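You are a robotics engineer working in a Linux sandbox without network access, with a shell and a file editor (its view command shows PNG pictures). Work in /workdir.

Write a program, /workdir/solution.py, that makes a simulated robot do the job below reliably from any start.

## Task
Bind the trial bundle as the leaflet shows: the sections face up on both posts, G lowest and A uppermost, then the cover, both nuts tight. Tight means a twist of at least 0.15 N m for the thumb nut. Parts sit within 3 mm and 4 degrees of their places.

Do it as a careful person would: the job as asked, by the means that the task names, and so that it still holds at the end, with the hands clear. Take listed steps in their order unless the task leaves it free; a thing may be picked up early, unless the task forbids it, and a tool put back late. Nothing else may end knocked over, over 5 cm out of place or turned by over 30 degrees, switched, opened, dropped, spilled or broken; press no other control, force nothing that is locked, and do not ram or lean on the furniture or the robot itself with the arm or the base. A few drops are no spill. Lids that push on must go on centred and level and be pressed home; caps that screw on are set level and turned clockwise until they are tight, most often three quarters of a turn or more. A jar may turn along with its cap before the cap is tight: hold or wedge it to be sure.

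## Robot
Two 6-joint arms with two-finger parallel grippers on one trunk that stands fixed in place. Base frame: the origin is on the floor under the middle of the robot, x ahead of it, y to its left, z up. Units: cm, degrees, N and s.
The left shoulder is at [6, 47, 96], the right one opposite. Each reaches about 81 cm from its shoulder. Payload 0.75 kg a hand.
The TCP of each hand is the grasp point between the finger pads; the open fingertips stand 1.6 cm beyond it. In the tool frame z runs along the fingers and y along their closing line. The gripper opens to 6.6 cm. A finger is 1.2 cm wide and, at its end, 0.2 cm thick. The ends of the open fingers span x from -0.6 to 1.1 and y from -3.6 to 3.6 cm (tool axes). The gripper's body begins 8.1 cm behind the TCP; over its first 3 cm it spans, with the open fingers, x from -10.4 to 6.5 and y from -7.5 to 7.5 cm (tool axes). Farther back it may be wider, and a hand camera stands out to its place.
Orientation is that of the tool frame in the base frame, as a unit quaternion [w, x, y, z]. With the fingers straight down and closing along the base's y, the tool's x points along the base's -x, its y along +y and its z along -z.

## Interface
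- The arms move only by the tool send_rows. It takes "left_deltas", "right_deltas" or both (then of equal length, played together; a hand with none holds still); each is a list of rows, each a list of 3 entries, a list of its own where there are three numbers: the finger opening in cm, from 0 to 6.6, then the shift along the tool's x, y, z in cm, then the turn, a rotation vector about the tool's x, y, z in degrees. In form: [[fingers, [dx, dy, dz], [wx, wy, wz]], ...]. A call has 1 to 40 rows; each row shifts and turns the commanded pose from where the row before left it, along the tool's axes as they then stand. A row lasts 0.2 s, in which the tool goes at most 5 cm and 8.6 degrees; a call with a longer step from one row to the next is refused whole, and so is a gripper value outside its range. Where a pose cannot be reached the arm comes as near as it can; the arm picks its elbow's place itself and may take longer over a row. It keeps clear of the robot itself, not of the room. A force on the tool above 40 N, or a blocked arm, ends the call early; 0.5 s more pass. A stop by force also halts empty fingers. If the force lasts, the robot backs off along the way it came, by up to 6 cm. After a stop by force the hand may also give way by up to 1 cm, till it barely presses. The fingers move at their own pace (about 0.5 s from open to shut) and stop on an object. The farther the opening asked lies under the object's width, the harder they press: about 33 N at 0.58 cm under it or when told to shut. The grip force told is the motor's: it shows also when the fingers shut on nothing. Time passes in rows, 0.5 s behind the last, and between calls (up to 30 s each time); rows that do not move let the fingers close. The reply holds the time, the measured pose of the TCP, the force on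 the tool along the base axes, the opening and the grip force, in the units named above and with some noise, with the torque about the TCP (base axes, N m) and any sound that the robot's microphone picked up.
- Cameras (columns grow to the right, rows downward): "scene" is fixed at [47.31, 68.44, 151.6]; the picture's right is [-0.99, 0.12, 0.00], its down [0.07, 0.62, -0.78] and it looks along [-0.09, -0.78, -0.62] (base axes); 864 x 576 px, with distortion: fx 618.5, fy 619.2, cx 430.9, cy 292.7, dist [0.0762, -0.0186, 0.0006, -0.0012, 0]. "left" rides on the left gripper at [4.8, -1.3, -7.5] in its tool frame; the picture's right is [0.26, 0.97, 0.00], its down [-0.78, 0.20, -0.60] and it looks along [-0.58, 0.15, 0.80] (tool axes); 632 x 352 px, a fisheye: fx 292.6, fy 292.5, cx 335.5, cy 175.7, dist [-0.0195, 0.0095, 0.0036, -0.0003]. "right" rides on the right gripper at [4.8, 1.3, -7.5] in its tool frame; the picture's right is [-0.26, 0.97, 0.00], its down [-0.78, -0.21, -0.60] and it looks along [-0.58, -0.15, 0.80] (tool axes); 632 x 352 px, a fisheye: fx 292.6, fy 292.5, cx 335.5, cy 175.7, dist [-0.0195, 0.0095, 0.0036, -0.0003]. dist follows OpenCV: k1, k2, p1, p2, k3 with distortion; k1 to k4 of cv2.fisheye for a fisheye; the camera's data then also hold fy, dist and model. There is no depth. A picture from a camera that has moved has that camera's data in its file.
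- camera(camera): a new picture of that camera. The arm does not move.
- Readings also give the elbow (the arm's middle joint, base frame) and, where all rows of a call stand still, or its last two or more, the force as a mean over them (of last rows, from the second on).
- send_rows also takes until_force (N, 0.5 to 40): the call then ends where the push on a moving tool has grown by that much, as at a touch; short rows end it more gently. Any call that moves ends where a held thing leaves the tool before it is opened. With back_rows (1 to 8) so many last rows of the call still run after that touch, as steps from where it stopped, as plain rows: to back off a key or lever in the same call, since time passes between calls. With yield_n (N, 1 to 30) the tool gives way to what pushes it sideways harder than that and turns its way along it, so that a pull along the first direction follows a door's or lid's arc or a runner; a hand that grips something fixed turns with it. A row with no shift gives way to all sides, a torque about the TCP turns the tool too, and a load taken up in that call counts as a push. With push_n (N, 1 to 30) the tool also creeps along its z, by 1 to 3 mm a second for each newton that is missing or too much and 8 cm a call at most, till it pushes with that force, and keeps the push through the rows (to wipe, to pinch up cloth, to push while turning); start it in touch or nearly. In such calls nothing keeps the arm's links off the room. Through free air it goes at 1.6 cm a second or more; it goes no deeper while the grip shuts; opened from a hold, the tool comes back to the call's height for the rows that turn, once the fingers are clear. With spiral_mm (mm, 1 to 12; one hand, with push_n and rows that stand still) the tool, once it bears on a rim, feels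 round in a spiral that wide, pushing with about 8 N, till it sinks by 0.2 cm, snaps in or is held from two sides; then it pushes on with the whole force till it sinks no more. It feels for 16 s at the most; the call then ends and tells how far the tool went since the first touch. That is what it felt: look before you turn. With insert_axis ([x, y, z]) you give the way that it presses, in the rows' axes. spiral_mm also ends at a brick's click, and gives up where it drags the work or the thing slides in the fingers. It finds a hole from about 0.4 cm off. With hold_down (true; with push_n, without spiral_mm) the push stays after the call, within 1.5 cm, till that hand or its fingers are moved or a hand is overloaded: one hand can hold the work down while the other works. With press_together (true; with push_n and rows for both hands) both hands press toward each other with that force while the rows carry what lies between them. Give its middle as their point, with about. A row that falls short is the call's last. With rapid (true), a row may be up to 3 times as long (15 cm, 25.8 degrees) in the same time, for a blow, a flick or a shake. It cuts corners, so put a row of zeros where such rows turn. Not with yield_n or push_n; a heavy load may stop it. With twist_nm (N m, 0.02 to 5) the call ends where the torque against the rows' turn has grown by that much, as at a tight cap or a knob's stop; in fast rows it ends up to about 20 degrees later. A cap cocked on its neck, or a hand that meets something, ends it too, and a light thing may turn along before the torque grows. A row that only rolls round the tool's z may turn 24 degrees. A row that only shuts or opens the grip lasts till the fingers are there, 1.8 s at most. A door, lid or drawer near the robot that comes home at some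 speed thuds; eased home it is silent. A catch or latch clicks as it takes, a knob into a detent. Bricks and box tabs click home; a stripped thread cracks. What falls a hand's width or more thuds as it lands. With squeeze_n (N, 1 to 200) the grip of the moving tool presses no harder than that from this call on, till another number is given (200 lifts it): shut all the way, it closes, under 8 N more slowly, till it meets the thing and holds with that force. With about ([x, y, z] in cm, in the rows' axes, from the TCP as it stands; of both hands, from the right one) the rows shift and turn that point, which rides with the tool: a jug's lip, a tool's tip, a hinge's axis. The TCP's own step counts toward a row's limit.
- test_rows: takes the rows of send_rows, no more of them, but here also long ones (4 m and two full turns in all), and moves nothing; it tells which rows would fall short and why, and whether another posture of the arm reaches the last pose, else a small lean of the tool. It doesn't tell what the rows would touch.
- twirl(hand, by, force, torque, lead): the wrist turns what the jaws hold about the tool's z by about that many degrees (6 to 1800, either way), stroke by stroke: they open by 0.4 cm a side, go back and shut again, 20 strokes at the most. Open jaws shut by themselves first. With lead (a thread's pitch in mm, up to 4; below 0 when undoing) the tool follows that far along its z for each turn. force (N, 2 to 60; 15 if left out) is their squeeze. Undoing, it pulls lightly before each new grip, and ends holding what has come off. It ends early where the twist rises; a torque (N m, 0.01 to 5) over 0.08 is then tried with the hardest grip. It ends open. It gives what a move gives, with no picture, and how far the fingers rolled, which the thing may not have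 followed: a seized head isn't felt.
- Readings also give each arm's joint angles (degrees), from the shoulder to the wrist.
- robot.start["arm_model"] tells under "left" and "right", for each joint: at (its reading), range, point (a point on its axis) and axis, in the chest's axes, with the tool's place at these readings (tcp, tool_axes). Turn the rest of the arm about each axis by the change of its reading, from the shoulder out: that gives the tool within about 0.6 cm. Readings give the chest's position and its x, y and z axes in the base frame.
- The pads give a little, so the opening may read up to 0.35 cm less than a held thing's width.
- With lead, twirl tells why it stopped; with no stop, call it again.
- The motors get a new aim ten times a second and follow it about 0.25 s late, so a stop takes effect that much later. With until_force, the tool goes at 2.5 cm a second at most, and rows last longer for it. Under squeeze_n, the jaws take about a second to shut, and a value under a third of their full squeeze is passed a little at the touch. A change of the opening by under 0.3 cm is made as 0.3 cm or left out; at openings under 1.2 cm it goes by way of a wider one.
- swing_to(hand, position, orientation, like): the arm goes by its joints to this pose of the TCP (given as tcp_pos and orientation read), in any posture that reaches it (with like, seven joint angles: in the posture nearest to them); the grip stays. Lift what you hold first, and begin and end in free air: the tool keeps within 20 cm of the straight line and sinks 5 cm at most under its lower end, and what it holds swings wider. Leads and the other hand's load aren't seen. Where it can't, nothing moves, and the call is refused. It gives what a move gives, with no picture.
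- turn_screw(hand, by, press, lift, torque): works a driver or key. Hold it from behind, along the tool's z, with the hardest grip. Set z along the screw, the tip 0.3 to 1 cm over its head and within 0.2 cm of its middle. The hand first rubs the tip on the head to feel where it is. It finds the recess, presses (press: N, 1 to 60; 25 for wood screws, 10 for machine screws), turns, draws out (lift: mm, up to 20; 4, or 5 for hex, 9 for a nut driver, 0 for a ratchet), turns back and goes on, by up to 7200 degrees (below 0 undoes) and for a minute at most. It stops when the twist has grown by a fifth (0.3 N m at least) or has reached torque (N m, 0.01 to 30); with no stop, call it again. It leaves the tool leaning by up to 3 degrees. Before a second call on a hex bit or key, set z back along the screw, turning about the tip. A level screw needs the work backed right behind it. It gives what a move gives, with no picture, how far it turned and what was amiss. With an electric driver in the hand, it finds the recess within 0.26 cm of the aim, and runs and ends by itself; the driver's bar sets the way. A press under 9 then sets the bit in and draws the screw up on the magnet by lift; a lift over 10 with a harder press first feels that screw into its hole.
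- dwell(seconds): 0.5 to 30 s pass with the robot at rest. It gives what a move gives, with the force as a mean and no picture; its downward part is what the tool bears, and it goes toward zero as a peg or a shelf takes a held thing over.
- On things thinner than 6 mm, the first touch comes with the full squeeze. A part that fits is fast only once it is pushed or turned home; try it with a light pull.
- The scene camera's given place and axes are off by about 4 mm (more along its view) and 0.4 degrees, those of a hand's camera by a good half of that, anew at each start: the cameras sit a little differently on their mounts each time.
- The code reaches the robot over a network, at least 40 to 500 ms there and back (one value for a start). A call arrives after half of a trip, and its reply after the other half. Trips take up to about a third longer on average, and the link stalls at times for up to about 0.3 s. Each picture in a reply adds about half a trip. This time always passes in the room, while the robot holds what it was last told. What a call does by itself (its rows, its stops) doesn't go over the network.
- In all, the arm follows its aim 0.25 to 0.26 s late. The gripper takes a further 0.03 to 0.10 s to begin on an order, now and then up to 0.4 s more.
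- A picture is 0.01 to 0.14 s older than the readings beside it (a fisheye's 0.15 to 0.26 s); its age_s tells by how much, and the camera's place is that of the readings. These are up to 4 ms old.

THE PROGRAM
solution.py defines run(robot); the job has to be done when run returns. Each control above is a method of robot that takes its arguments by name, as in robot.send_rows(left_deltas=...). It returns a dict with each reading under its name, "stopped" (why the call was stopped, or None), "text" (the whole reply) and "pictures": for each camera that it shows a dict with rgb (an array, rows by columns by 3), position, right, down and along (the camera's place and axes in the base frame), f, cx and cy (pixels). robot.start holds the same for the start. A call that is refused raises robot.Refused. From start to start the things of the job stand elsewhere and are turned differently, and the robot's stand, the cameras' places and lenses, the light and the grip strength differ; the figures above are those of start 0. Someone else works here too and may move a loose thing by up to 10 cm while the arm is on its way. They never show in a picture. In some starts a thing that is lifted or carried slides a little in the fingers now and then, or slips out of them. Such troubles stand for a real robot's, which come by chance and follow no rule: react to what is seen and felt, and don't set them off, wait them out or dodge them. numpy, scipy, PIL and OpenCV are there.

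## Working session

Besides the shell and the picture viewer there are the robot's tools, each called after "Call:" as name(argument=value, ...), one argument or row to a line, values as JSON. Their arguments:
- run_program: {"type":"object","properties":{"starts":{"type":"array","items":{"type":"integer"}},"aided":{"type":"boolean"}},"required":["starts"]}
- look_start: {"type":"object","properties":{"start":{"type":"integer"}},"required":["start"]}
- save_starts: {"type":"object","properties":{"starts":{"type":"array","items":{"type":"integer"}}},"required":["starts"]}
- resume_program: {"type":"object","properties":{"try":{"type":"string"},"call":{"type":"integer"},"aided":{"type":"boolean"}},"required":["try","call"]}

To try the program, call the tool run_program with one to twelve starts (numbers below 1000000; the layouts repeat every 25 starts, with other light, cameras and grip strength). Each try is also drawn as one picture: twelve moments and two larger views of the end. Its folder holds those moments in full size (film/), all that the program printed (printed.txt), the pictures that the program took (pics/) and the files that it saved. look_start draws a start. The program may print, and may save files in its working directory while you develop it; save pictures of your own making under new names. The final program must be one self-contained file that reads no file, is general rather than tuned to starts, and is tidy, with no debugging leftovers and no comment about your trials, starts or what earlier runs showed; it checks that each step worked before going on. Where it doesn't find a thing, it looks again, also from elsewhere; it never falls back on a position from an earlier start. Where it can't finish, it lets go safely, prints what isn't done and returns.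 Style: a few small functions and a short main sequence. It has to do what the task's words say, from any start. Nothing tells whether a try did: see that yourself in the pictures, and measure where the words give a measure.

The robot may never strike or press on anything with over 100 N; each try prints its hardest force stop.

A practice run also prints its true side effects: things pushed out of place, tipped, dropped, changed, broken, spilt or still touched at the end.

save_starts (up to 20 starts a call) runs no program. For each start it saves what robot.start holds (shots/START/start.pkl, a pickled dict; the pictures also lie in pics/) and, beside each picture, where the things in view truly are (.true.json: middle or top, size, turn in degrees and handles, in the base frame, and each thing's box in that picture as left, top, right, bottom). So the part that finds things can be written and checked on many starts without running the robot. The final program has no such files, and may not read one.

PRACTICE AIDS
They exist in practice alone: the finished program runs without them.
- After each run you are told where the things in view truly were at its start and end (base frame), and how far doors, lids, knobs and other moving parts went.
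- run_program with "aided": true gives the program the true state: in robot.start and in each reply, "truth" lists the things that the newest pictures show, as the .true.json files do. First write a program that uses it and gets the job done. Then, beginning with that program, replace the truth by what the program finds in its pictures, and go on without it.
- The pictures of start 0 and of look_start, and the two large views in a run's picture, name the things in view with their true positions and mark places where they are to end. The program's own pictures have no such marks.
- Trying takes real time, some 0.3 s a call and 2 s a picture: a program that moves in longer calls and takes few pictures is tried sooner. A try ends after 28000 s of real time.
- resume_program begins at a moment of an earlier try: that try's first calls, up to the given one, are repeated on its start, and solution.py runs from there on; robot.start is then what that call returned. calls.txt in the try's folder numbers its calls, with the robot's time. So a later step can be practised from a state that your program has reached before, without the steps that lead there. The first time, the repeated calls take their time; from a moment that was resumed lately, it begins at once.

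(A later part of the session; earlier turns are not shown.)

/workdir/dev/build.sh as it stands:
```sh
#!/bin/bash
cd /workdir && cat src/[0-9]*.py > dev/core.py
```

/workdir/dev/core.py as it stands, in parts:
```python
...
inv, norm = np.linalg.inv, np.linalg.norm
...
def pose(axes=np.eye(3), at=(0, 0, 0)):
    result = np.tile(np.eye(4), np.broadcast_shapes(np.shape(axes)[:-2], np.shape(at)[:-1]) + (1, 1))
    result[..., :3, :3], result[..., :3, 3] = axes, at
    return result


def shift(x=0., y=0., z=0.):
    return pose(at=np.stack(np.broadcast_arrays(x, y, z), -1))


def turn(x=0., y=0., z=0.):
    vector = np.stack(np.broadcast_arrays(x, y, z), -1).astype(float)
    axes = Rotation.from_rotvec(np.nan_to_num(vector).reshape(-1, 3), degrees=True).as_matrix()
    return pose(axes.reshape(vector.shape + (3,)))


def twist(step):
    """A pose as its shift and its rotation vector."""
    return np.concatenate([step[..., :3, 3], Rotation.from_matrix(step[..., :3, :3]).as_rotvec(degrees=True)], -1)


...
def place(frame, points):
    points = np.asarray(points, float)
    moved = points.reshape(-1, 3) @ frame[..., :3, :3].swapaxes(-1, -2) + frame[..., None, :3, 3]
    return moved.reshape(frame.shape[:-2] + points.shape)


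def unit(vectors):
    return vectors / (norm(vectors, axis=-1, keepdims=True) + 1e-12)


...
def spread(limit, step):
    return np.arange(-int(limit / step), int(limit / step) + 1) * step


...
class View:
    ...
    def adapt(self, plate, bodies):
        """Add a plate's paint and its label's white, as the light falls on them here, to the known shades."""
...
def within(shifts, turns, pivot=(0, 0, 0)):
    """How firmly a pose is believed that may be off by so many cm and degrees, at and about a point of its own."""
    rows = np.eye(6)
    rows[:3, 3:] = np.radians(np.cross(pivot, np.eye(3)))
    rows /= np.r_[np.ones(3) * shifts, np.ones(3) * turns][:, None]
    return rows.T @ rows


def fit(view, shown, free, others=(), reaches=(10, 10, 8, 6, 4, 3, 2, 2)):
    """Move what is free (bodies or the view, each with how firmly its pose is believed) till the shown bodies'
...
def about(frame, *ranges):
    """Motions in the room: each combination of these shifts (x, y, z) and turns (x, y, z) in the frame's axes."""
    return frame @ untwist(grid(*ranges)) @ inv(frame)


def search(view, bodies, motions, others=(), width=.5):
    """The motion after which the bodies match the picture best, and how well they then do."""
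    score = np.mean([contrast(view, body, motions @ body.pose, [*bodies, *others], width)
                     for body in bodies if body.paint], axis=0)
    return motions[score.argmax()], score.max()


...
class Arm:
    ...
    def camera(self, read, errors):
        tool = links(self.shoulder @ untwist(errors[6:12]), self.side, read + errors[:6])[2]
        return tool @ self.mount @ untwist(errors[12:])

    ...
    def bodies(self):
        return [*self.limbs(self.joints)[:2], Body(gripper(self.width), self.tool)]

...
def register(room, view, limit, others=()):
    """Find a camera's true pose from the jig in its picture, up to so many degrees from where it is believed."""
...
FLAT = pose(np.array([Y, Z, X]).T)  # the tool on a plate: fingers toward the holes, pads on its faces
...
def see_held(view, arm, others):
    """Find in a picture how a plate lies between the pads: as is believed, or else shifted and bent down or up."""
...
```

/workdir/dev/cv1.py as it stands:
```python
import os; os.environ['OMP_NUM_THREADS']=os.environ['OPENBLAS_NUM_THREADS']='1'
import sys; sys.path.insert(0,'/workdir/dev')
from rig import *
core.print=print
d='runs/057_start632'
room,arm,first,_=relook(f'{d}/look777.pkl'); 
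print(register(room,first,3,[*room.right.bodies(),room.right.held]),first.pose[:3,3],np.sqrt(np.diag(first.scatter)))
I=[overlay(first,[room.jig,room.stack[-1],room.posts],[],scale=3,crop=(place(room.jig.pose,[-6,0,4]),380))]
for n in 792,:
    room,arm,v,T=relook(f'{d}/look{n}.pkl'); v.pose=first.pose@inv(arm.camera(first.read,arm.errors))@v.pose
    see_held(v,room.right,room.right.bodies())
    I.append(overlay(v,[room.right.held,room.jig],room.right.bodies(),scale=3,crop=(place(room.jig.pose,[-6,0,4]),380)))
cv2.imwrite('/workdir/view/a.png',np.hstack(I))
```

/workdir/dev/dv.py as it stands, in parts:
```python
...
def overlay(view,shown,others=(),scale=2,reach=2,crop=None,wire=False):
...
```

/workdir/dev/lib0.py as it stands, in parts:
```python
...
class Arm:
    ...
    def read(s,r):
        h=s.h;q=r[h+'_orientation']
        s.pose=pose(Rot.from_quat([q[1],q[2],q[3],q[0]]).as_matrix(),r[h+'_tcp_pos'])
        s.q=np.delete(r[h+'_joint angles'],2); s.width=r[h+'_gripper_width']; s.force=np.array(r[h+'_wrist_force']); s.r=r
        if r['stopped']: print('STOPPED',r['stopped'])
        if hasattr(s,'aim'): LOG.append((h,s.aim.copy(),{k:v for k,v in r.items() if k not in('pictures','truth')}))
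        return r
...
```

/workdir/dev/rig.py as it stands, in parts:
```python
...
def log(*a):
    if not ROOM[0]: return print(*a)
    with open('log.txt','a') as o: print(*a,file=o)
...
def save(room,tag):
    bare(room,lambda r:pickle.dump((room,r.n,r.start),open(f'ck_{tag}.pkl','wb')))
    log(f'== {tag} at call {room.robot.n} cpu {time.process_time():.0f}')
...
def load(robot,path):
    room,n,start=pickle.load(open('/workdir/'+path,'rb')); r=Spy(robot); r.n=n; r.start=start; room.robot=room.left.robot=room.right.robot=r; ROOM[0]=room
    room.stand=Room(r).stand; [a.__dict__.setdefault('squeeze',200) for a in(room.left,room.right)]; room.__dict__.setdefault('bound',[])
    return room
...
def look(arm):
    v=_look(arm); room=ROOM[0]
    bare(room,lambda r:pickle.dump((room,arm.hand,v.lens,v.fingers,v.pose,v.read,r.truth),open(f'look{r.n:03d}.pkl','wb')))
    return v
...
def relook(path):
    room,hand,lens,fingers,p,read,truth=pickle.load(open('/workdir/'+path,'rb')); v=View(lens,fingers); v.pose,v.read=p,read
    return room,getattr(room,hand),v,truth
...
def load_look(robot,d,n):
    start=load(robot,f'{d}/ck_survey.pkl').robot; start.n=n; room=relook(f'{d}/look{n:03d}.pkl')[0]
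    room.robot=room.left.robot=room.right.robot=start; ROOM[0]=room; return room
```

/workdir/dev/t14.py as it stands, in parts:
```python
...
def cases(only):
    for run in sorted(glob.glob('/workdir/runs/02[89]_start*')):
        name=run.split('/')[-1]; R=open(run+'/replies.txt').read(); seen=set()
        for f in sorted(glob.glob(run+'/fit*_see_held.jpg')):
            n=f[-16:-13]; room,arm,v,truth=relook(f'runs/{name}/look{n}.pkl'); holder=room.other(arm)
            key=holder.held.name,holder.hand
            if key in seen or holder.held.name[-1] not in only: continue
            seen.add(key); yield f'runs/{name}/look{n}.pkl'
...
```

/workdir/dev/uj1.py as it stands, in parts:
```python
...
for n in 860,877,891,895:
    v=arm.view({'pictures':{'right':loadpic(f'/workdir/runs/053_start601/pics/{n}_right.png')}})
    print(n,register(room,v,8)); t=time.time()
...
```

View /workdir/view/a.png

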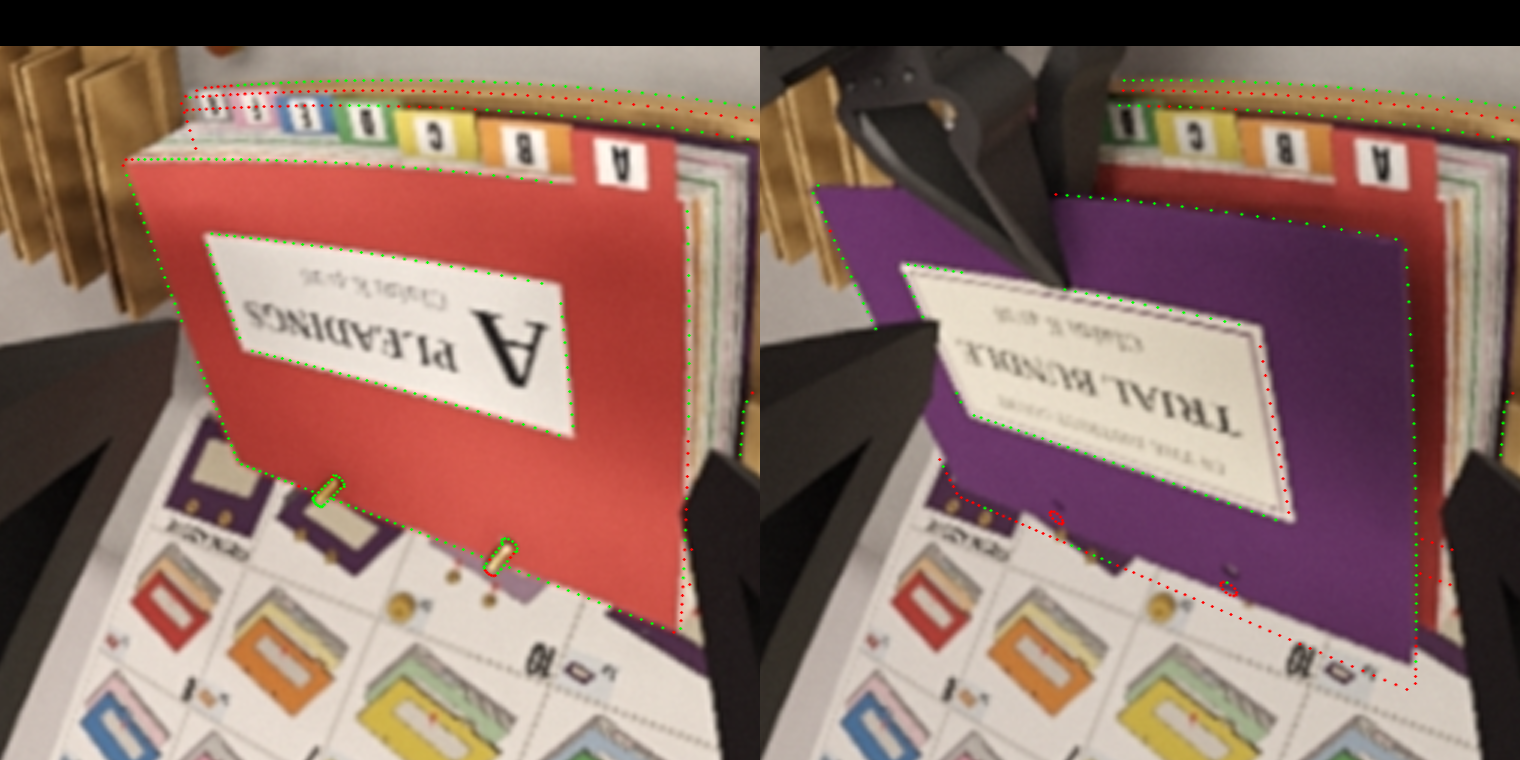

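```bash
cd /workdir && cat >> dev/cv1.py <<'EOF'
room,arm,v,T=relook(f'{d}/look792.pkl'); v.pose=first.pose@inv(arm.camera(first.read,arm.errors))@v.pose
arm=room.right; others=arm.bodies(); print([t for t in T if t['name'][:5]=='front'])
plate, tool, pads = arm.held, arm.tool, place(inv(arm.in_hand), .5 * Z)
print('in jig',twist(inv(room.jig.pose)@plate.pose),'pads',pads,'tool',twist(inv(plate.pose@FLAT)@tool))
plate.pose = believed = tool @ arm.in_hand @ shift(z=pads[2] + plate.thickness / 2); v.adapt(plate,others)
I=[]
for doubt in ((1,1,.12),(2,4,4)),((1,1,1),(4,4,4)):
  for pitch in 0,2,4,8:
    plate.pose=believed
    motions = about(believed @ shift(*pads), spread(3, .5), spread(3, .5), [0], [0], [pitch], spread(15, 2.5))
    plate.pose = search(v, [plate], motions, others)[0] @ believed; s=twist(inv(believed)@plate.pose)
    met=core.fit(v,[plate],{plate:within(*doubt,pads)},others); print(pitch,s,met[0],twist(inv(room.jig.pose)@plate.pose),place(inv(believed)@plate.pose,pads)-pads)
    if pitch==4: I.append(overlay(v,[plate],others,scale=3,crop=(place(room.jig.pose,[-6,0,4]),380)))
cv2.imwrite('/workdir/view/a.png',np.hstack(I))
EOF
python3 dev/cv1.py
```

```text
True [ 28.81  -6.84 100.64] [0.18 0.17 0.06 0.31 0.32 0.24]
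held cover [143 240] [-0.   -0.08  0.14 -0.3  -0.72  0.03] 6
[{'name': 'front cover', 'centre': [43.7, -25.6, 86.1], 'size': [21.6, 15.4, 0.2], 'yaw': -90.0, 'tilt': 4, 'foot_top_z': [85.2, 87.1]}]
in jig [-0.01 -0.12  5.99  0.05  2.75 -0.09] pads [-11.54  -0.49  -0.01] tool [ -0.49  -0.   -12.04   0.78   0.85  -0.41]
0 [-0.  0.  0. -0. -0. -0.] [143 240] [-0.01 -0.2   6.14 -0.26  2.03 -0.06] [-0.   -0.09 -0.09]
2 [-0.04  0.5  -0.4  -0.    2.    2.5 ] [144 243] [-0.04 -0.41  5.57 -0.99  4.61 -0.56] [-0.01 -0.19 -0.13]
4 [-0.03  0.   -0.8  -0.    4.   -0.  ] [151 243] [-0.05 -0.44  5.55 -1.09  4.73 -0.66] [-0.01 -0.2  -0.13]
8 [-0.61 -1.   -1.61 -0.    8.   -5.  ] [148 241] [-0.04 -0.53  5.53 -1.34  4.72 -1.  ] [-0.01 -0.22 -0.15]
0 [-0.  0.  0. -0. -0. -0.] [158 240] [ 0.19 -0.36  6.03 -0.94  1.42 -0.05] [ 0.2  -0.24 -0.31]
2 [-0.04  0.5  -0.4  -0.    2.    2.5 ] [165 239] [ 0.21 -0.72  5.38 -1.86  3.79 -0.91] [ 0.24 -0.42 -0.47]
4 [-0.03  0.   -0.8  -0.    4.   -0.  ] [163 239] [ 0.21 -0.73  5.38 -1.82  3.84 -0.95] [ 0.24 -0.42 -0.47]
8 [-0.61 -1.   -1.61 -0.    8.   -5.  ] [162 239] [ 0.18 -0.72  5.38 -1.82  3.94 -1.03] [ 0.22 -0.4  -0.44]
```

View /workdir/view/a.png

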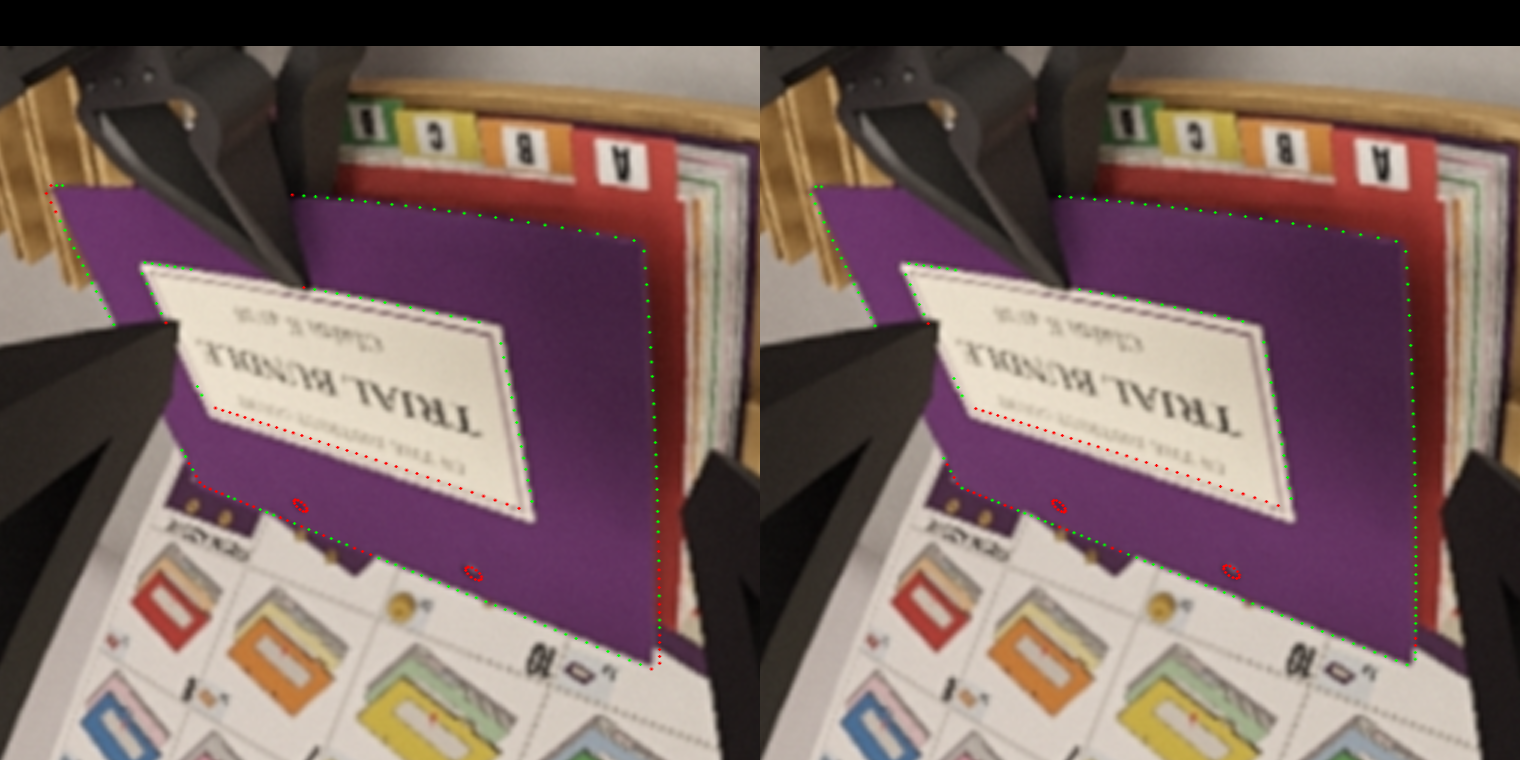

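```bash
cd /workdir && cat > dev/cv2.py <<'EOF'
import os; os.environ['OMP_NUM_THREADS']=os.environ['OPENBLAS_NUM_THREADS']='1'
import sys,glob,re; sys.path.insert(0,'/workdir/dev')
from rig import *
for d in sorted(sum([glob.glob(f'/workdir/runs/{r}_start*') for r in sys.argv[1:]],[])):
    if not os.path.exists(d+'/log.txt'): continue
    t=open(d+'/log.txt').read()
    if '== A' not in t: continue
    t=t.split('== A')[1].split('== r')[0]; H=re.findall(r'^(\d+) holes \[(.*?)\]',t,re.M)
    if not H: continue
    n=int(H[0][0]); room,hand,lens,fingers,p,read,T=pickle.load(open(f'{d}/look{n:03d}.pkl','rb'))
    c=[x for x in T or [] if x['name'][:5]=='front']
    e=place(inv(room.jig.pose),p[:3,3])-[-4,0,5.5]
    print(d[-12:],len(H),c and (c[0]['tilt'],c[0]['foot_top_z'],round(c[0]['centre'][2]-np.mean(c[0]['foot_top_z']),2)),'z',H[0][1].split()[2],'el %.0f az %.0f'%(np.degrees(np.arcsin(unit(e)[2])),np.degrees(np.arctan2(e[1],e[0]))),re.findall(r'held cover (\[.*?\])',t)[:2])
EOF
python3 dev/cv2.py 052 057
```

```text
Traceback (most recent call last):
  File "/workdir/dev/cv2.py", line 3, in <module>
    from rig import *
  File "/workdir/dev/rig.py", line 2, in <module>
    from d2 import *
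  File "/workdir/dev/d2.py", line 2, in <module>
    from core import *
  File "/workdir/dev/core.py", line 6, in <module>
    import cv2
  File "/workdir/dev/cv2.py", line 10, in <module>
    n=int(H[0][0]); room,hand,lens,fingers,p,read,T=pickle.load(open(f'{d}/look{n:03d}.pkl','rb'))
                                                    ^^^^^^
NameError: name 'pickle' is not defined. Did you forget to import 'pickle'?
```

```bash
cd /workdir && mv dev/cv2.py dev/cov2.py && mv dev/cv1.py dev/cov1.py && rm -f dev/__pycache__/cv2* && python3 dev/cov2.py 052 057
```

```text
052_start550 3 (3, [86.0, 87.1], np.float64(0.05)) z 0.62 el 34 az 125 ['[177 250]', '[201 261]']
052_start553 3 (3, [86.0, 87.0], np.float64(0.0)) z 0.63 el 31 az 136 ['[182 242]']
052_start555 18 (3, [85.7, 86.8], np.float64(0.05)) z 0.51 el 32 az 136 ['[131 239]', '[153 244]']
052_start556 3 (3, [85.8, 86.8], np.float64(0.0)) z 0.44 el 32 az 136 ['[180 247]', '[191 252]']
052_start557 3 (3, [85.9, 87.0], np.float64(-0.05)) z 0.46 el 32 az 135 ['[192 251]', '[202 265]']
052_start559 3 (3, [85.9, 86.9], np.float64(0.0)) z 0.53 el 33 az 125 ['[193 247]', '[206 267]']
052_start562 3 (7, [85.8, 88.1], np.float64(0.05)) z 0.47 el 35 az 59 []
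052_start564 4 (5, [86.0, 87.7], np.float64(-0.05)) z 0.56 el 34 az 125 ['[184 254]', '[192 262]']
052_start565 4 (4, [85.8, 87.2], np.float64(0.0)) z 0.25 el 34 az 62 ['[222 274]', '[212 284]']
052_start567 3 (3, [85.9, 87.1], np.float64(0.0)) z 0.38 el 34 az 62 ['[223 292]', '[215 292]']
052_start568 4 (3, [85.9, 87.0], np.float64(0.05)) z 0.47 el 32 az 136 ['[192 243]', '[199 249]']
052_start572 3 (4, [85.8, 87.1], np.float64(-0.05)) z 0.39 el 32 az 137 ['[192 242]', '[198 252]']
057_start601 4 (3, [85.9, 87.0], np.float64(0.05)) z 0.45 el 34 az 125 ['[194 260]', '[206 268]']
057_start604 4 (3, [85.9, 86.9], np.float64(0.0)) z 0.51 el 34 az 126 ['[185 247]', '[196 253]']
057_start628 3 (3, [85.9, 87.0], np.float64(-0.05)) z 0.49 el 31 az 135 ['[187 252]', '[209 265]']
057_start631 4 (2, [85.9, 86.9], np.float64(0.0)) z 0.56 el 34 az 128 ['[209 275]', '[212 276]']
057_start632 4 (4, [85.2, 87.1], np.float64(-0.05)) z 0.71 el 32 az 135 ['[137 236]', '[143 240]']
057_start637 3 (7, [85.8, 88.0], np.float64(0.0)) z 0.51 el 36 az 59 ['[209 264]', '[218 275]']
057_start639 3 (4, [85.8, 87.1], np.float64(-0.05)) z 0.43 el 34 az 126 ['[189 246]', '[200 256]']
057_start640 3 (3, [86.0, 87.3], np.float64(-0.05)) z 0.44 el 35 az 60 ['[220 281]', '[214 284]']
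057_start642 3 (3, [86.0, 87.1], np.float64(-0.05)) z 0.52 el 34 az 63 ['[217 292]', '[230 292]']
057_start643 3 (3, [86.0, 87.3], np.float64(0.05)) z 0.55 el 37 az 125 ['[218 267]']
057_start649 3 (3, [85.9, 87.2], np.float64(-0.05)) z 0.52 el 31 az 136 ['[191 241]', '[194 247]']
```

```bash
cd /workdir && awk '/== E/{f=1} /== D/{f=0} f' runs/057_start632/log.txt | cut -c1-150; cat > dev/cov3.py <<'EOF'
import sys,glob,re; sys.path.insert(0,'/workdir/dev')
from rig import *
last=None
for f in sorted(glob.glob(f'/workdir/runs/{sys.argv[1]}/look*.pkl'),key=lambda f:int(re.findall(r'look(\d+)',f)[0])):
    T=pickle.load(open(f,'rb'))[-1]
    c=[(x['centre'],x['yaw'],x['tilt'],x['foot_top_z'],x['size']) for x in T or [] if x['name'].startswith(sys.argv[2])]
    if c and c!=last: print(f[-8:-4],*c); last=c
EOF
python3 dev/cov3.py 057_start632 front | head -30
```

```text
== E at call 266 cpu 25
273 hover section D right [ 93 127 141 141   0   0] [-0.05 -0.13  0.04  0.03 -0.18  0.09]
279 closed [-0.02 -0.19  0.05]
  STOP 281 send_rows stopped in row 5 (right hand): the held thing left the tool; the commanded pose is now the measured one [('costs sec', [42.8, -25
288 standing section D [146 146] [-0.   -0.38  0.02  0.36 -0.02  1.  ]
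294 closed [ 0.09 -0.04 -0.  ]
308 held section D [240 270] [ 2.17  0.19 -0.53 -0.59  1.32 -2.03] 1
317 holes [ 0.11 -0.15  0.39  0.15 -0.16  0.31] true [ 0.29 -0.3   0.44] yaw 0 tilt 3
328 holes [-0.1  -0.04  0.56 -0.08 -0.04  0.56] true [ 0.09 -0.2   0.64] yaw 0 tilt 3
331 held section D [238 273] [-0.09  0.08  0.66  0.1  -2.62  0.18] 1
331 holes [ 0.04 -0.22 -0.05  0.03 -0.22 -0.01] true [ 0.27 -0.5  -0.  ] yaw 0 tilt 5
336 held section D [236 274] [ 0.11 -0.05 -0.59  0.18  2.29 -0.08] 1
336 holes [ 0.05 -0.08 -0.    0.04 -0.08  0.06] true [ 0.17 -0.3   0.1 ] yaw 0 tilt 5
339 held section D [239 274] [-0.09  0.    0.76  0.15 -3.04  0.22] 1
339 holes [ 0.12 -0.36 -0.11  0.14 -0.36 -0.06] true [ 0.28 -0.5   0.02] yaw 0 tilt 4
348 held section D [232 275] [ 0.04 -0.09 -0.56 -0.03  2.18 -0.26] 1
348 holes [-0.1  -0.13 -0.04 -0.02 -0.14 -0.07] true [ 0.07 -0.32 -0.  ] yaw -1 tilt 5
359 holes [-0.02 -0.03  0.21 -0.01 -0.03  0.18] true [ 0.08 -0.1   0.32] yaw 0 tilt 4
362 held section D [238 274] [-0.05  0.02  0.76  0.02 -2.99  0.02] 1
362 holes [ 0.04 -0.34 -0.15  0.08 -0.34 -0.1 ] true [ 0.18 -0.4   0.02] yaw 0 tilt 4
373 held section D [222 267] [ 0.18  0.04 -1.06  0.15  4.19  0.1 ] 3
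382 holes [ 0.01 -0.21  0.51  0.06 -0.21  0.56] true [ 0.29 -0.42  0.56] yaw -1 tilt 2
389 holes [-0.01  0.01  0.46 -0.02  0.01  0.46] true [ 0.2  -0.2   0.46] yaw 0 tilt 2
392 held section D [224 268] [-0.09  0.03  0.69  0.12 -2.71  0.08] 1
392 holes [-0.05 -0.26 -0.02  0.02 -0.26  0.05] true [ 0.28 -0.52  0.02] yaw -1 tilt 4
403 held section D [227 267] [ 0.16 -0.14 -0.77 -0.05  3.   -0.3 ] 1
403 holes [-0.08  0.11 -0.24 -0.14  0.11 -0.27] true [ 0.07 -0.1  -0.2 ] yaw 0 tilt 5
414 holes [ 0.11  0.15  0.39 -0.01  0.15  0.42] true [0.2  0.   0.56] yaw 0 tilt 2
421 holes [-0.   -0.02  0.44 -0.01 -0.02  0.38] true [ 0.1  -0.1   0.56] yaw 0 tilt 2
424 held section D [226 270] [-0.11 -0.01  0.62  0.22 -2.37 -0.02] 1
424 holes [ 0.04 -0.25 -0.13  0.07 -0.25 -0.03] true [ 0.18 -0.52  0.02] yaw -1 tilt 4
435 held section D [219 268] [ 0.11  0.03 -0.62 -0.13  2.38  0.17] 1
435 holes [ 0.04  0.01 -0.15  0.03  0.01 -0.13] true [0.18 0.   0.02] yaw 0 tilt 4
438 holes [-0.03  0.04 -0.85 -0.12  0.04 -0.81] true [-0.05 -0.1  -0.74] yaw 0 tilt 7
441 holes [ 0.05  0.23 -1.72 -0.06  0.23 -1.64] true [ 0.05  0.1  -1.64] yaw 0 tilt 7
447 lies [220 251] [0.05 0.   0.04 0.75 1.04 0.41] true [-0.1  0.  -3.5] yaw 0 tilt 0
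k013 ([37.3, -63.7, 83.1], -15.0, 90, [75.4, 90.8], [21.6, 15.4, 0.2])
k777 ([39.0, -31.4, 101.7], -91.0, 4, [101.0, 102.4], [21.6, 15.4, 0.2])
k781 ([41.9, -25.2, 87.2], -91.0, 4, [86.4, 87.9], [21.6, 15.4, 0.2])
k792 ([43.7, -25.6, 86.1], -90.0, 4, [85.2, 87.1], [21.6, 15.4, 0.2])
k803 ([43.8, -25.5, 86.1], -91.0, 5, [85.2, 86.9], [21.6, 15.4, 0.2])
k806 ([43.9, -25.5, 86.1], -90.0, 5, [85.3, 86.9], [21.6, 15.4, 0.2])
k817 ([44.0, -25.3, 86.0], -90.0, 5, [85.3, 86.8], [21.6, 15.4, 0.2])
k824 ([43.6, -25.4, 86.1], -91.0, 4, [85.1, 87.0], [21.6, 15.4, 0.2])
k826 ([43.6, -25.4, 86.1], -91.0, 4, [85.1, 87.1], [21.6, 15.4, 0.2])
k828 ([43.6, -25.4, 86.1], -91.0, 4, [85.2, 87.1], [21.6, 15.4, 0.2])
```

```bash
cd /workdir && cat > dev/cov4.py <<'EOF'
import os; os.environ['OMP_NUM_THREADS']=os.environ['OPENBLAS_NUM_THREADS']='1'
import sys,glob,re; sys.path.insert(0,'/workdir/dev')
from rig import *
core.print=lambda *a:None
I=[]
for d in sys.argv[1:]:
    d='runs/'+d; t=open(d+'/log.txt').read()
    t=t.split('== A')[1].split('== r')[0]; n=int(re.findall(r'^(\d+) holes',t,re.M)[0])
    k=max(int(re.findall(r'fit(\d+)',f)[0]) for f in glob.glob(d+'/fit*_register.jpg') if int(re.findall(r'fit(\d+)',f)[0])<n)
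    room,arm,first,_=relook(f'{d}/look{k:03d}.pkl'); register(room,first,3,[*room.right.bodies(),room.right.held])
    room,arm,v,T=relook(f'{d}/look{n:03d}.pkl'); v.pose=first.pose@inv(arm.camera(first.read,arm.errors))@v.pose
    arm=room.right; others=arm.bodies(); plate=arm.held; b=plate.pose; pads=place(inv(arm.in_hand),.5*Z); v.adapt(plate,others); R=[]
    for p in 0,2,4,-2:
        plate.pose=b@shift(*pads)@turn(y=p)@shift(*-pads); met=core.fit(v,[plate],{plate:within(1,4,pads)},others); R.append((met[0,0],plate.pose))
    plate.pose=max(R,key=lambda e:e[0])[1]; c=[x for x in T if x['name'][:5]=='front'][0]
    print(d[-12:],[r[0] for r in R],met[0,1],twist(inv(room.jig.pose)@plate.pose),place(inv(b)@plate.pose,pads)-pads,c['foot_top_z'])
    I.append(overlay(v,[plate],others,scale=2.4,crop=(place(plate.pose,[-5,0,0]),250)))
cv2.imwrite('/workdir/view/a.png',np.vstack([np.hstack(I[:3]),np.hstack(I[3:6])]))
EOF
python3 dev/cov4.py 052_start555 052_start550 052_start564 057_start628 057_start640 057_start649
```

```text
052_start555 [np.int64(180), np.int64(180), np.int64(180), np.int64(181)] 243 [ 0.35 -0.32  5.75 -0.05  2.02 -0.08] [ 0.31 -0.34 -0.4 ] [85.7, 86.8]
052_start550 [np.int64(196), np.int64(197), np.int64(196), np.int64(197)] 260 [-0.07 -0.02  6.08 -0.23  3.28  0.11] [-0.03 -0.03  0.13] [86.0, 87.1]
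052_start564 [np.int64(203), np.int64(203), np.int64(203), np.int64(203)] 263 [-0.09 -0.01  6.12  0.27  5.1  -0.26] [-0.1   0.1   0.24] [86.0, 87.7]
057_start628 [np.int64(211), np.int64(211), np.int64(212), np.int64(211)] 265 [-0.03 -0.05  5.94 -0.38  3.14 -0.06] [-0.08 -0.09  0.1 ] [85.9, 87.0]
057_start640 [np.int64(220), np.int64(221), np.int64(220), np.int64(220)] 281 [ 0.01 -0.04  5.85 -0.46  4.28 -0.32] [-0.07 -0.07 -0.08] [86.0, 87.3]
057_start649 [np.int64(191), np.int64(192), np.int64(192), np.int64(194)] 246 [ 0.07 -0.18  5.94  0.    3.35  0.07] [ 0.08 -0.17 -0.09] [85.9, 87.2]
```

View /workdir/view/a.png

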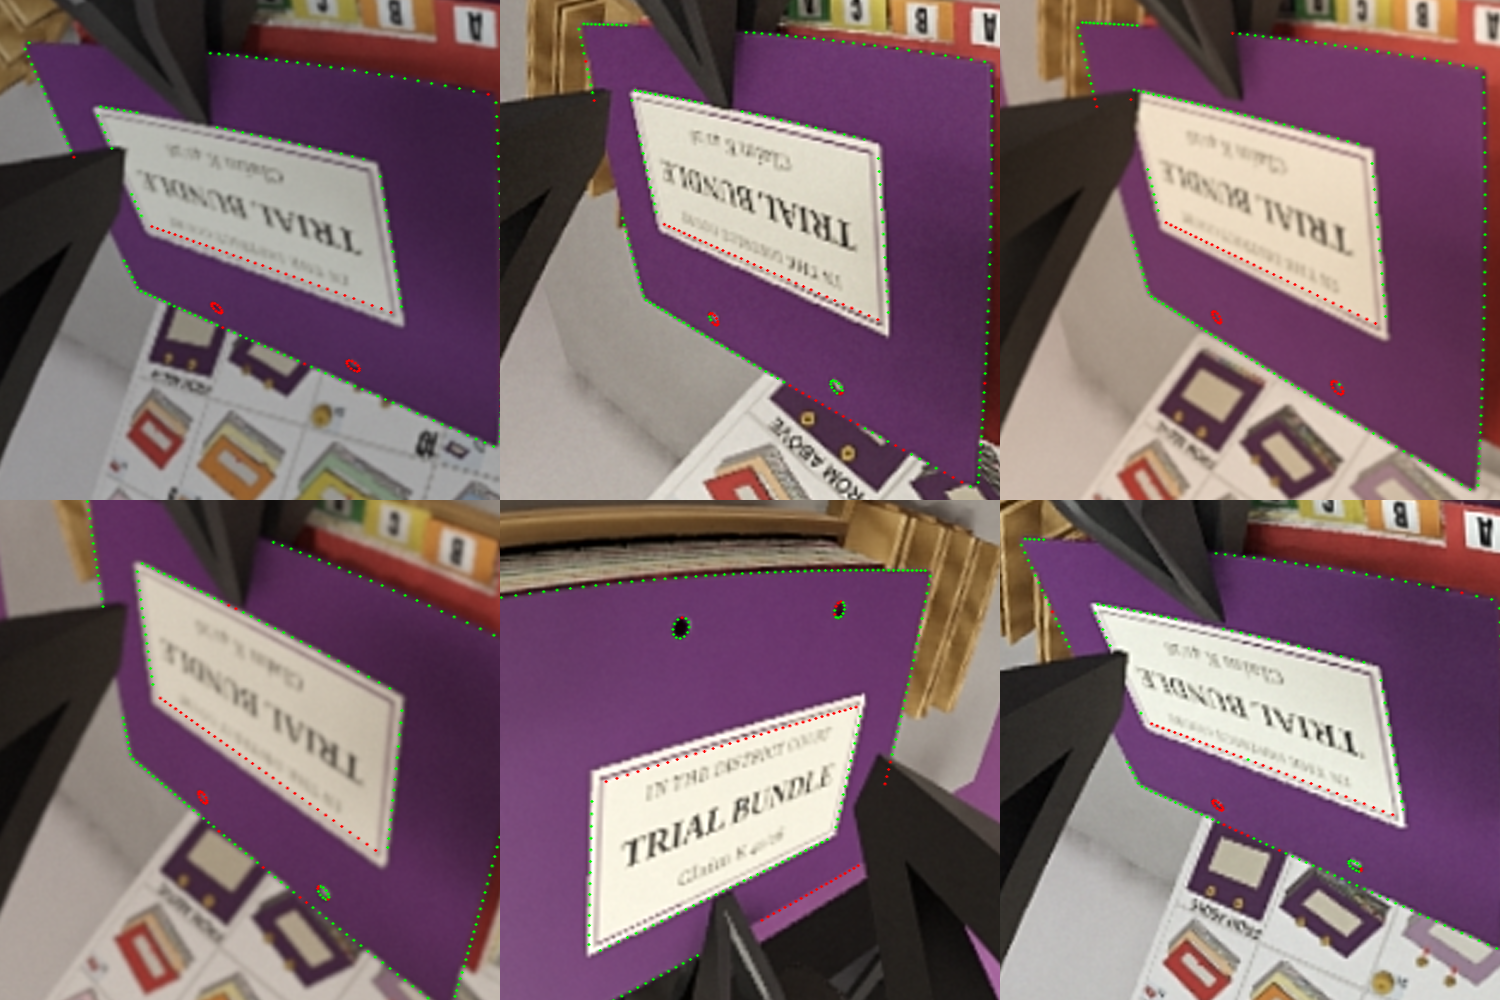

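```bash
cd /workdir && sed -i "s#'/workdir/runs/05#'runs/05#" dev/cov5.py && time python3 dev/cov5.py
```

```text
[  0.     0.   -13.6   -0.08] 3372 found 0.97 cm [-0.01  0.    0.02] px -0.03
[  0.    0.  -13.6   0. ] 1496 found 0.82 cm [-0.02  0.    0.02] px -0.03
[  0.     0.   -10.72   0.  ] 4863 found 0.99 cm [-0.03 -0.02 -0.  ] px -0.17
[ 0.    0.   -5.71  0.  ] 5478 found 1.00 cm [0.01 0.02 0.04] px -0.18
[ 0.    0.    1.2  -0.08] 1372 found 0.94 cm [-0.01  0.01  0.03] px 0.06
[0.  0.  1.2 0. ] 6846 found 0.97 cm [-0.03 -0.    0.02] px -0.02
[  0.    1.  -10.5   0. ] 5433 found 0.96 cm [-0.01  0.01  0.04] px -0.06
[ 0.  1. -7.  0.] 1720 found 0.99 cm [-0.07 -0.05 -0.02] px -0.22
[0. 1. 7. 0.] 1826 found 1.00 cm [0.01 0.03 0.04] px -0.27
[ 0.    1.   10.5  -0.08] 5939 found 0.99 cm [-0.02 -0.01  0.01] px -0.07
[  1.    0.  -13.9  -0.2] 561 found 1.00 cm [-0.04 -0.03 -0.01] px 0.3
[  1.    0.  -13.9   0. ] 258 found 0.69 cm [-0.03 -0.01  0.  ] px 0.06
[  1.   0. -11.   0.] 677 found 0.99 cm [-0.    0.01  0.02] px 0.11
[ 1.  0. -4.  0.] 759 found 1.00 cm [0.11 0.15 0.19] px -1.01
[ 1.   0.   1.5 -0.2] 324 found 1.00 cm [-0.02 -0.01 -0.  ] px -0.1
[1.  0.  1.5 0. ] 917 found 0.95 cm [-0.05 -0.03 -0.  ] px -0.14
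[  1.    1.  -10.8   0. ] 570 found 0.96 cm [-0.    0.06  0.12] px -0.21
[ 1.  1. -7.  0.] 286 found 0.98 cm [-0.17 -0.12 -0.08] px -0.54
[1. 1. 7. 0.] 345 found 1.00 cm [0.02 0.04 0.07] px -0.39
[ 1.   1.  10.8 -0.2] 872 found 1.00 cm [-0.04 -0.01  0.01] px -0.13
real	0m35.369s
user	1m7.119s
sys	0m0.740s
```

```bash
cd /workdir && sed -i 's/window((-11, -4) if/window((-11, -3.8) if/' src/20_things.py && dev/build.sh && python3 dev/cov5.py | tail -10; cat > dev/cov6.py <<'EOF'
from cov5 import *
def truth_holes(room,T,plate):
    g=lambda nm:[t for t in T if NAMES.get(t['name'].split()[0],t['name'].split()[0])==nm]
    if not(g(plate.name) and g('back')): return None
    return np.array(g(plate.name)[0]['centre'])-g('back')[0]['centre']-[6.2,0,-2.5]
def one(d):
    out=[]
    for room,v,T,nH,first in cases(d):
        arm=room.right; others=arm.bodies(); plate=arm.held; c=truth_holes(room,T,plate)
        if c is None: continue
        pads=place(inv(arm.in_hand),.5*Z); see_held(v,arm,others); p0=plate.pose; b=arm.tool@arm.in_hand; pads=place(inv(arm.in_hand),.5*Z); b=b@shift(z=pads[2]+plate.thickness/2)
        mid=[-6.2 if plate.name=='cover' else -6.9,0,-plate.thickness/2]; row=[nH]
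        for dz in .06,.12,.2,.3,1:
            plate.pose=b; core.fit(v,[plate],{plate:within((1,1,dz),(2,4,4),pads)},others)
            row+=list(place(inv(room.jig.pose)@plate.pose,mid)-c)
        row.append((place(inv(b)@plate.pose,pads)-pads)[2]); out.append(row)
    return out
D=sorted(glob.glob('runs/05[27]_start*')+glob.glob('runs/04[5-9]_start*/ck_survey.pkl')); D=[d.replace('/ck_survey.pkl','') for d in D]
R=Pool(2).map(one,D)
A=np.array(sum(R,[])); print(len(D),len(A))
for i,dz in enumerate((.06,.12,.2,.3,1)):
    E=A[:,1+3*i:4+3*i]; print(dz,'mean',E.mean(0),'sd',E.std(0),'p90/97 xy',np.percentile(norm(E[:,:2],axis=1),[90,97]))
for d,r in zip(D,R):
    r=np.array(r)
    if len(r) and (r[:,0].max()>7): print(d[-12:],r[:,0].astype(int),'z err',r[:,6],'padz',r[:,-1])
EOF
python3 dev/cov6.py
```

```text
[  1.    0.  -13.9  -0.2] 554 found 1.00 cm [-0.04 -0.02 -0.  ] px 0.22
[  1.    0.  -13.9   0. ] 260 found 0.70 cm [-0.02 -0.    0.01] px 0.03
[  1.   0. -11.   0.] 677 found 0.99 cm [0.01 0.03 0.04] px 0.24
[ 1.   0.  -3.8  0. ] 759 found 1.00 cm [-0.04 -0.01  0.01] px 0.07
[ 1.   0.   1.5 -0.2] 324 found 1.00 cm [-0.    0.01  0.02] px 0.11
[1.  0.  1.5 0. ] 917 found 0.95 cm [-0.03 -0.    0.02] px -0.01
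[  1.    1.  -10.8   0. ] 571 found 0.97 cm [0.01 0.05 0.1 ] px -0.19
[ 1.  1. -7.  0.] 307 found 0.98 cm [-0.19 -0.15 -0.11] px -0.67
[1. 1. 7. 0.] 368 found 1.00 cm [0.01 0.03 0.05] px -0.29
[ 1.   1.  10.8 -0.2] 872 found 1.00 cm [-0.03 -0.01  0.01] px -0.1
54 363
0.06 mean [-0.04  0.01 -0.04] sd [0.1  0.14 0.13] p90/97 xy [0.3  0.37]
0.12 mean [-0.02  0.   -0.05] sd [0.08 0.12 0.11] p90/97 xy [0.22 0.31]
0.2 mean [-0.   -0.01 -0.07] sd [0.07 0.11 0.1 ] p90/97 xy [0.18 0.28]
0.3 mean [ 0.01 -0.02 -0.08] sd [0.07 0.12 0.11] p90/97 xy [0.19 0.32]
1 mean [ 0.02 -0.02 -0.09] sd [0.08 0.13 0.13] p90/97 xy [0.22 0.38]
048_start307 [6 4 3 3 4 9 4 4] z err [ 0.25  0.03  0.05  0.03 -0.04  0.03  0.   -0.  ] padz [ 0.16 -0.27 -0.15 -0.34 -0.22 -0.23 -0.46 -0.33]
048_start308 [11  4  6  5  3  5  4  4] z err [-0.32 -0.23 -0.21 -0.17 -0.18 -0.18 -0.24 -0.29] padz [0.48 0.23 0.46 0.38 0.34 0.23 0.29 0.28]
052_start555 [ 4  7  3  5  4  8  6 18] z err [0.3  0.1  0.1  0.02 0.09 0.13 0.13 0.09] padz [ 0.03 -0.44 -0.27 -0.47 -0.49 -0.52 -0.56 -0.53]
052_start556 [6 7 7 8 3 4 3 3] z err [0.28 0.14 0.18 0.11 0.04 0.11 0.1  0.01] padz [ 0.11 -0.53 -0.31 -0.47 -0.37 -0.44 -0.42 -0.37]
052_start564 [3 3 4 8 3 3 6 4] z err [-0.35 -0.25 -0.2  -0.27 -0.26 -0.27 -0.34 -0.19] padz [0.6  0.16 0.58 0.35 0.4  0.41 0.27 0.38]
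057_start604 [3 5 3 8 3 3 7 4] z err [ 0.07 -0.13  0.01  0.03  0.01  0.   -0.   -0.03] padz [-0.   -0.31 -0.29 -0.29 -0.28 -0.29 -0.38 -0.33]
057_start632 [ 8  4  3 18  3 11  8  4] z err [ 0.23  0.01  0.04 -0.03  0.01  0.01  0.1   0.04] padz [ 0.08 -0.27 -0.24 -0.48 -0.39 -0.56 -0.56 -0.47]
057_start642 [14  5  3  3  3  5  3  3] z err [-0.03 -0.04 -0.05 -0.05 -0.07 -0.08 -0.06 -0.03] padz [ 0.14 -0.13 -0.05 -0.09 -0.19 -0.27 -0.19 -0.12]
```

```bash
cd /workdir && cat > dev/cov7.py <<'EOF'
from cov5 import *
def truth_holes(room,T,plate):
    g=lambda nm:[t for t in T if NAMES.get(t['name'].split()[0],t['name'].split()[0])==nm]
    if not(g(plate.name) and g('back')): return None
    return np.array(g(plate.name)[0]['centre'])-g('back')[0]['centre']-[6.2,0,-2.5]
V=[(.12,0),(.2,0),(.12,.5),(.12,1),(.16,.5),(.2,.5)]
def one(d):
    out=[]; off=np.zeros(len(V))
    for room,v,T,nH,first in cases(d):
        arm=room.right; others=arm.bodies(); plate=arm.held; c=truth_holes(room,T,plate)
        if c is None: continue
        see_held(v,arm,others); b=arm.tool@arm.in_hand; pads=place(inv(arm.in_hand),.5*Z); b=b@shift(z=pads[2]+plate.thickness/2)
        e=place(inv(room.jig.pose),v.pose[:3,3])
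        mid=[-6.2 if plate.name=='cover' else -6.9,0,-plate.thickness/2]; row=[nH,len(room.stack),e[0]>-4]
        for i,(dz,rate) in enumerate(V):
            plate.pose=s=b@shift(z=off[i]); core.fit(v,[plate],{plate:within((1,1,dz),(2,4,4),pads)},others)
            row+=list(place(inv(room.jig.pose)@plate.pose,mid)-c); off[i]+=rate*(place(inv(s)@plate.pose,pads)-pads)[2]
        out.append(row)
    return out
D=sorted(glob.glob('runs/05[27]_start*')+glob.glob('runs/04[5-9]_start*/ck_survey.pkl')); D=[d.replace('/ck_survey.pkl','') for d in D]
A=np.array(sum(Pool(2).map(one,D),[])); np.save('/tmp/cov7.npy',A)
for i,v in enumerate(V):
    E=A[:,3+3*i:6+3*i]; print(v,'mean',E.mean(0),'sd',E.std(0),'p90/97 xy',np.percentile(norm(E[:,:2],axis=1),[90,97]))
for k in range(1,9):
  for side in 0,1:
    s=A[(A[:,1]==k)&(A[:,2]==side)]
    if len(s): print(k,side,len(s),'looks %.1f'%s[:,0].mean(),s[:,6:9].mean(0),s[:,6:9].std(0))
EOF
python3 dev/cov7.py
```

```text
(0.12, 0) mean [-0.02  0.   -0.05] sd [0.08 0.12 0.11] p90/97 xy [0.22 0.31]
(0.2, 0) mean [-0.   -0.01 -0.07] sd [0.07 0.11 0.1 ] p90/97 xy [0.18 0.28]
(0.12, 0.5) mean [-0.01 -0.01 -0.07] sd [0.07 0.11 0.09] p90/97 xy [0.2  0.31]
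(0.12, 1) mean [-0.   -0.01 -0.07] sd [0.08 0.11 0.1 ] p90/97 xy [0.2  0.31]
(0.16, 0.5) mean [ 0.   -0.01 -0.07] sd [0.07 0.11 0.1 ] p90/97 xy [0.19 0.26]
(0.2, 0.5) mean [ 0.01 -0.02 -0.08] sd [0.07 0.11 0.1 ] p90/97 xy [0.19 0.28]
1 0 19 looks 4.8 [-0.09  0.27  0.19] [0.05 0.1  0.1 ]
1 1 28 looks 4.0 [0.04 0.1  0.05] [0.05 0.08 0.07]
2 0 43 looks 3.9 [-0.01 -0.04 -0.12] [0.08 0.09 0.08]
2 1 4 looks 3.5 [ 0.03 -0.05 -0.09] [0.05 0.05 0.03]
3 0 40 looks 3.6 [-0.01 -0.05 -0.02] [0.06 0.1  0.07]
3 1 6 looks 4.7 [-0.01 -0.09 -0.1 ] [0.02 0.08 0.05]
4 0 42 looks 4.1 [-0.02 -0.02 -0.09] [0.05 0.09 0.05]
4 1 4 looks 3.5 [ 0.02 -0.05 -0.15] [0.01 0.07 0.05]
5 0 35 looks 3.3 [ 0.01 -0.03 -0.09] [0.05 0.08 0.04]
5 1 10 looks 3.9 [ 0.01 -0.08 -0.12] [0.04 0.08 0.09]
6 0 40 looks 3.8 [ 0.01 -0.03 -0.11] [0.06 0.09 0.06]
6 1 4 looks 3.2 [-0.02 -0.08 -0.16] [0.05 0.08 0.03]
7 0 42 looks 3.8 [ 0.   -0.03 -0.12] [0.07 0.08 0.06]
7 1 2 looks 3.0 [-0.14 -0.04 -0.18] [0.01 0.03 0.  ]
8 0 35 looks 3.9 [ 0.04 -0.01 -0.09] [0.06 0.07 0.06]
8 1 9 looks 3.4 [-0.04 -0.07 -0.09] [0.05 0.06 0.04]
```

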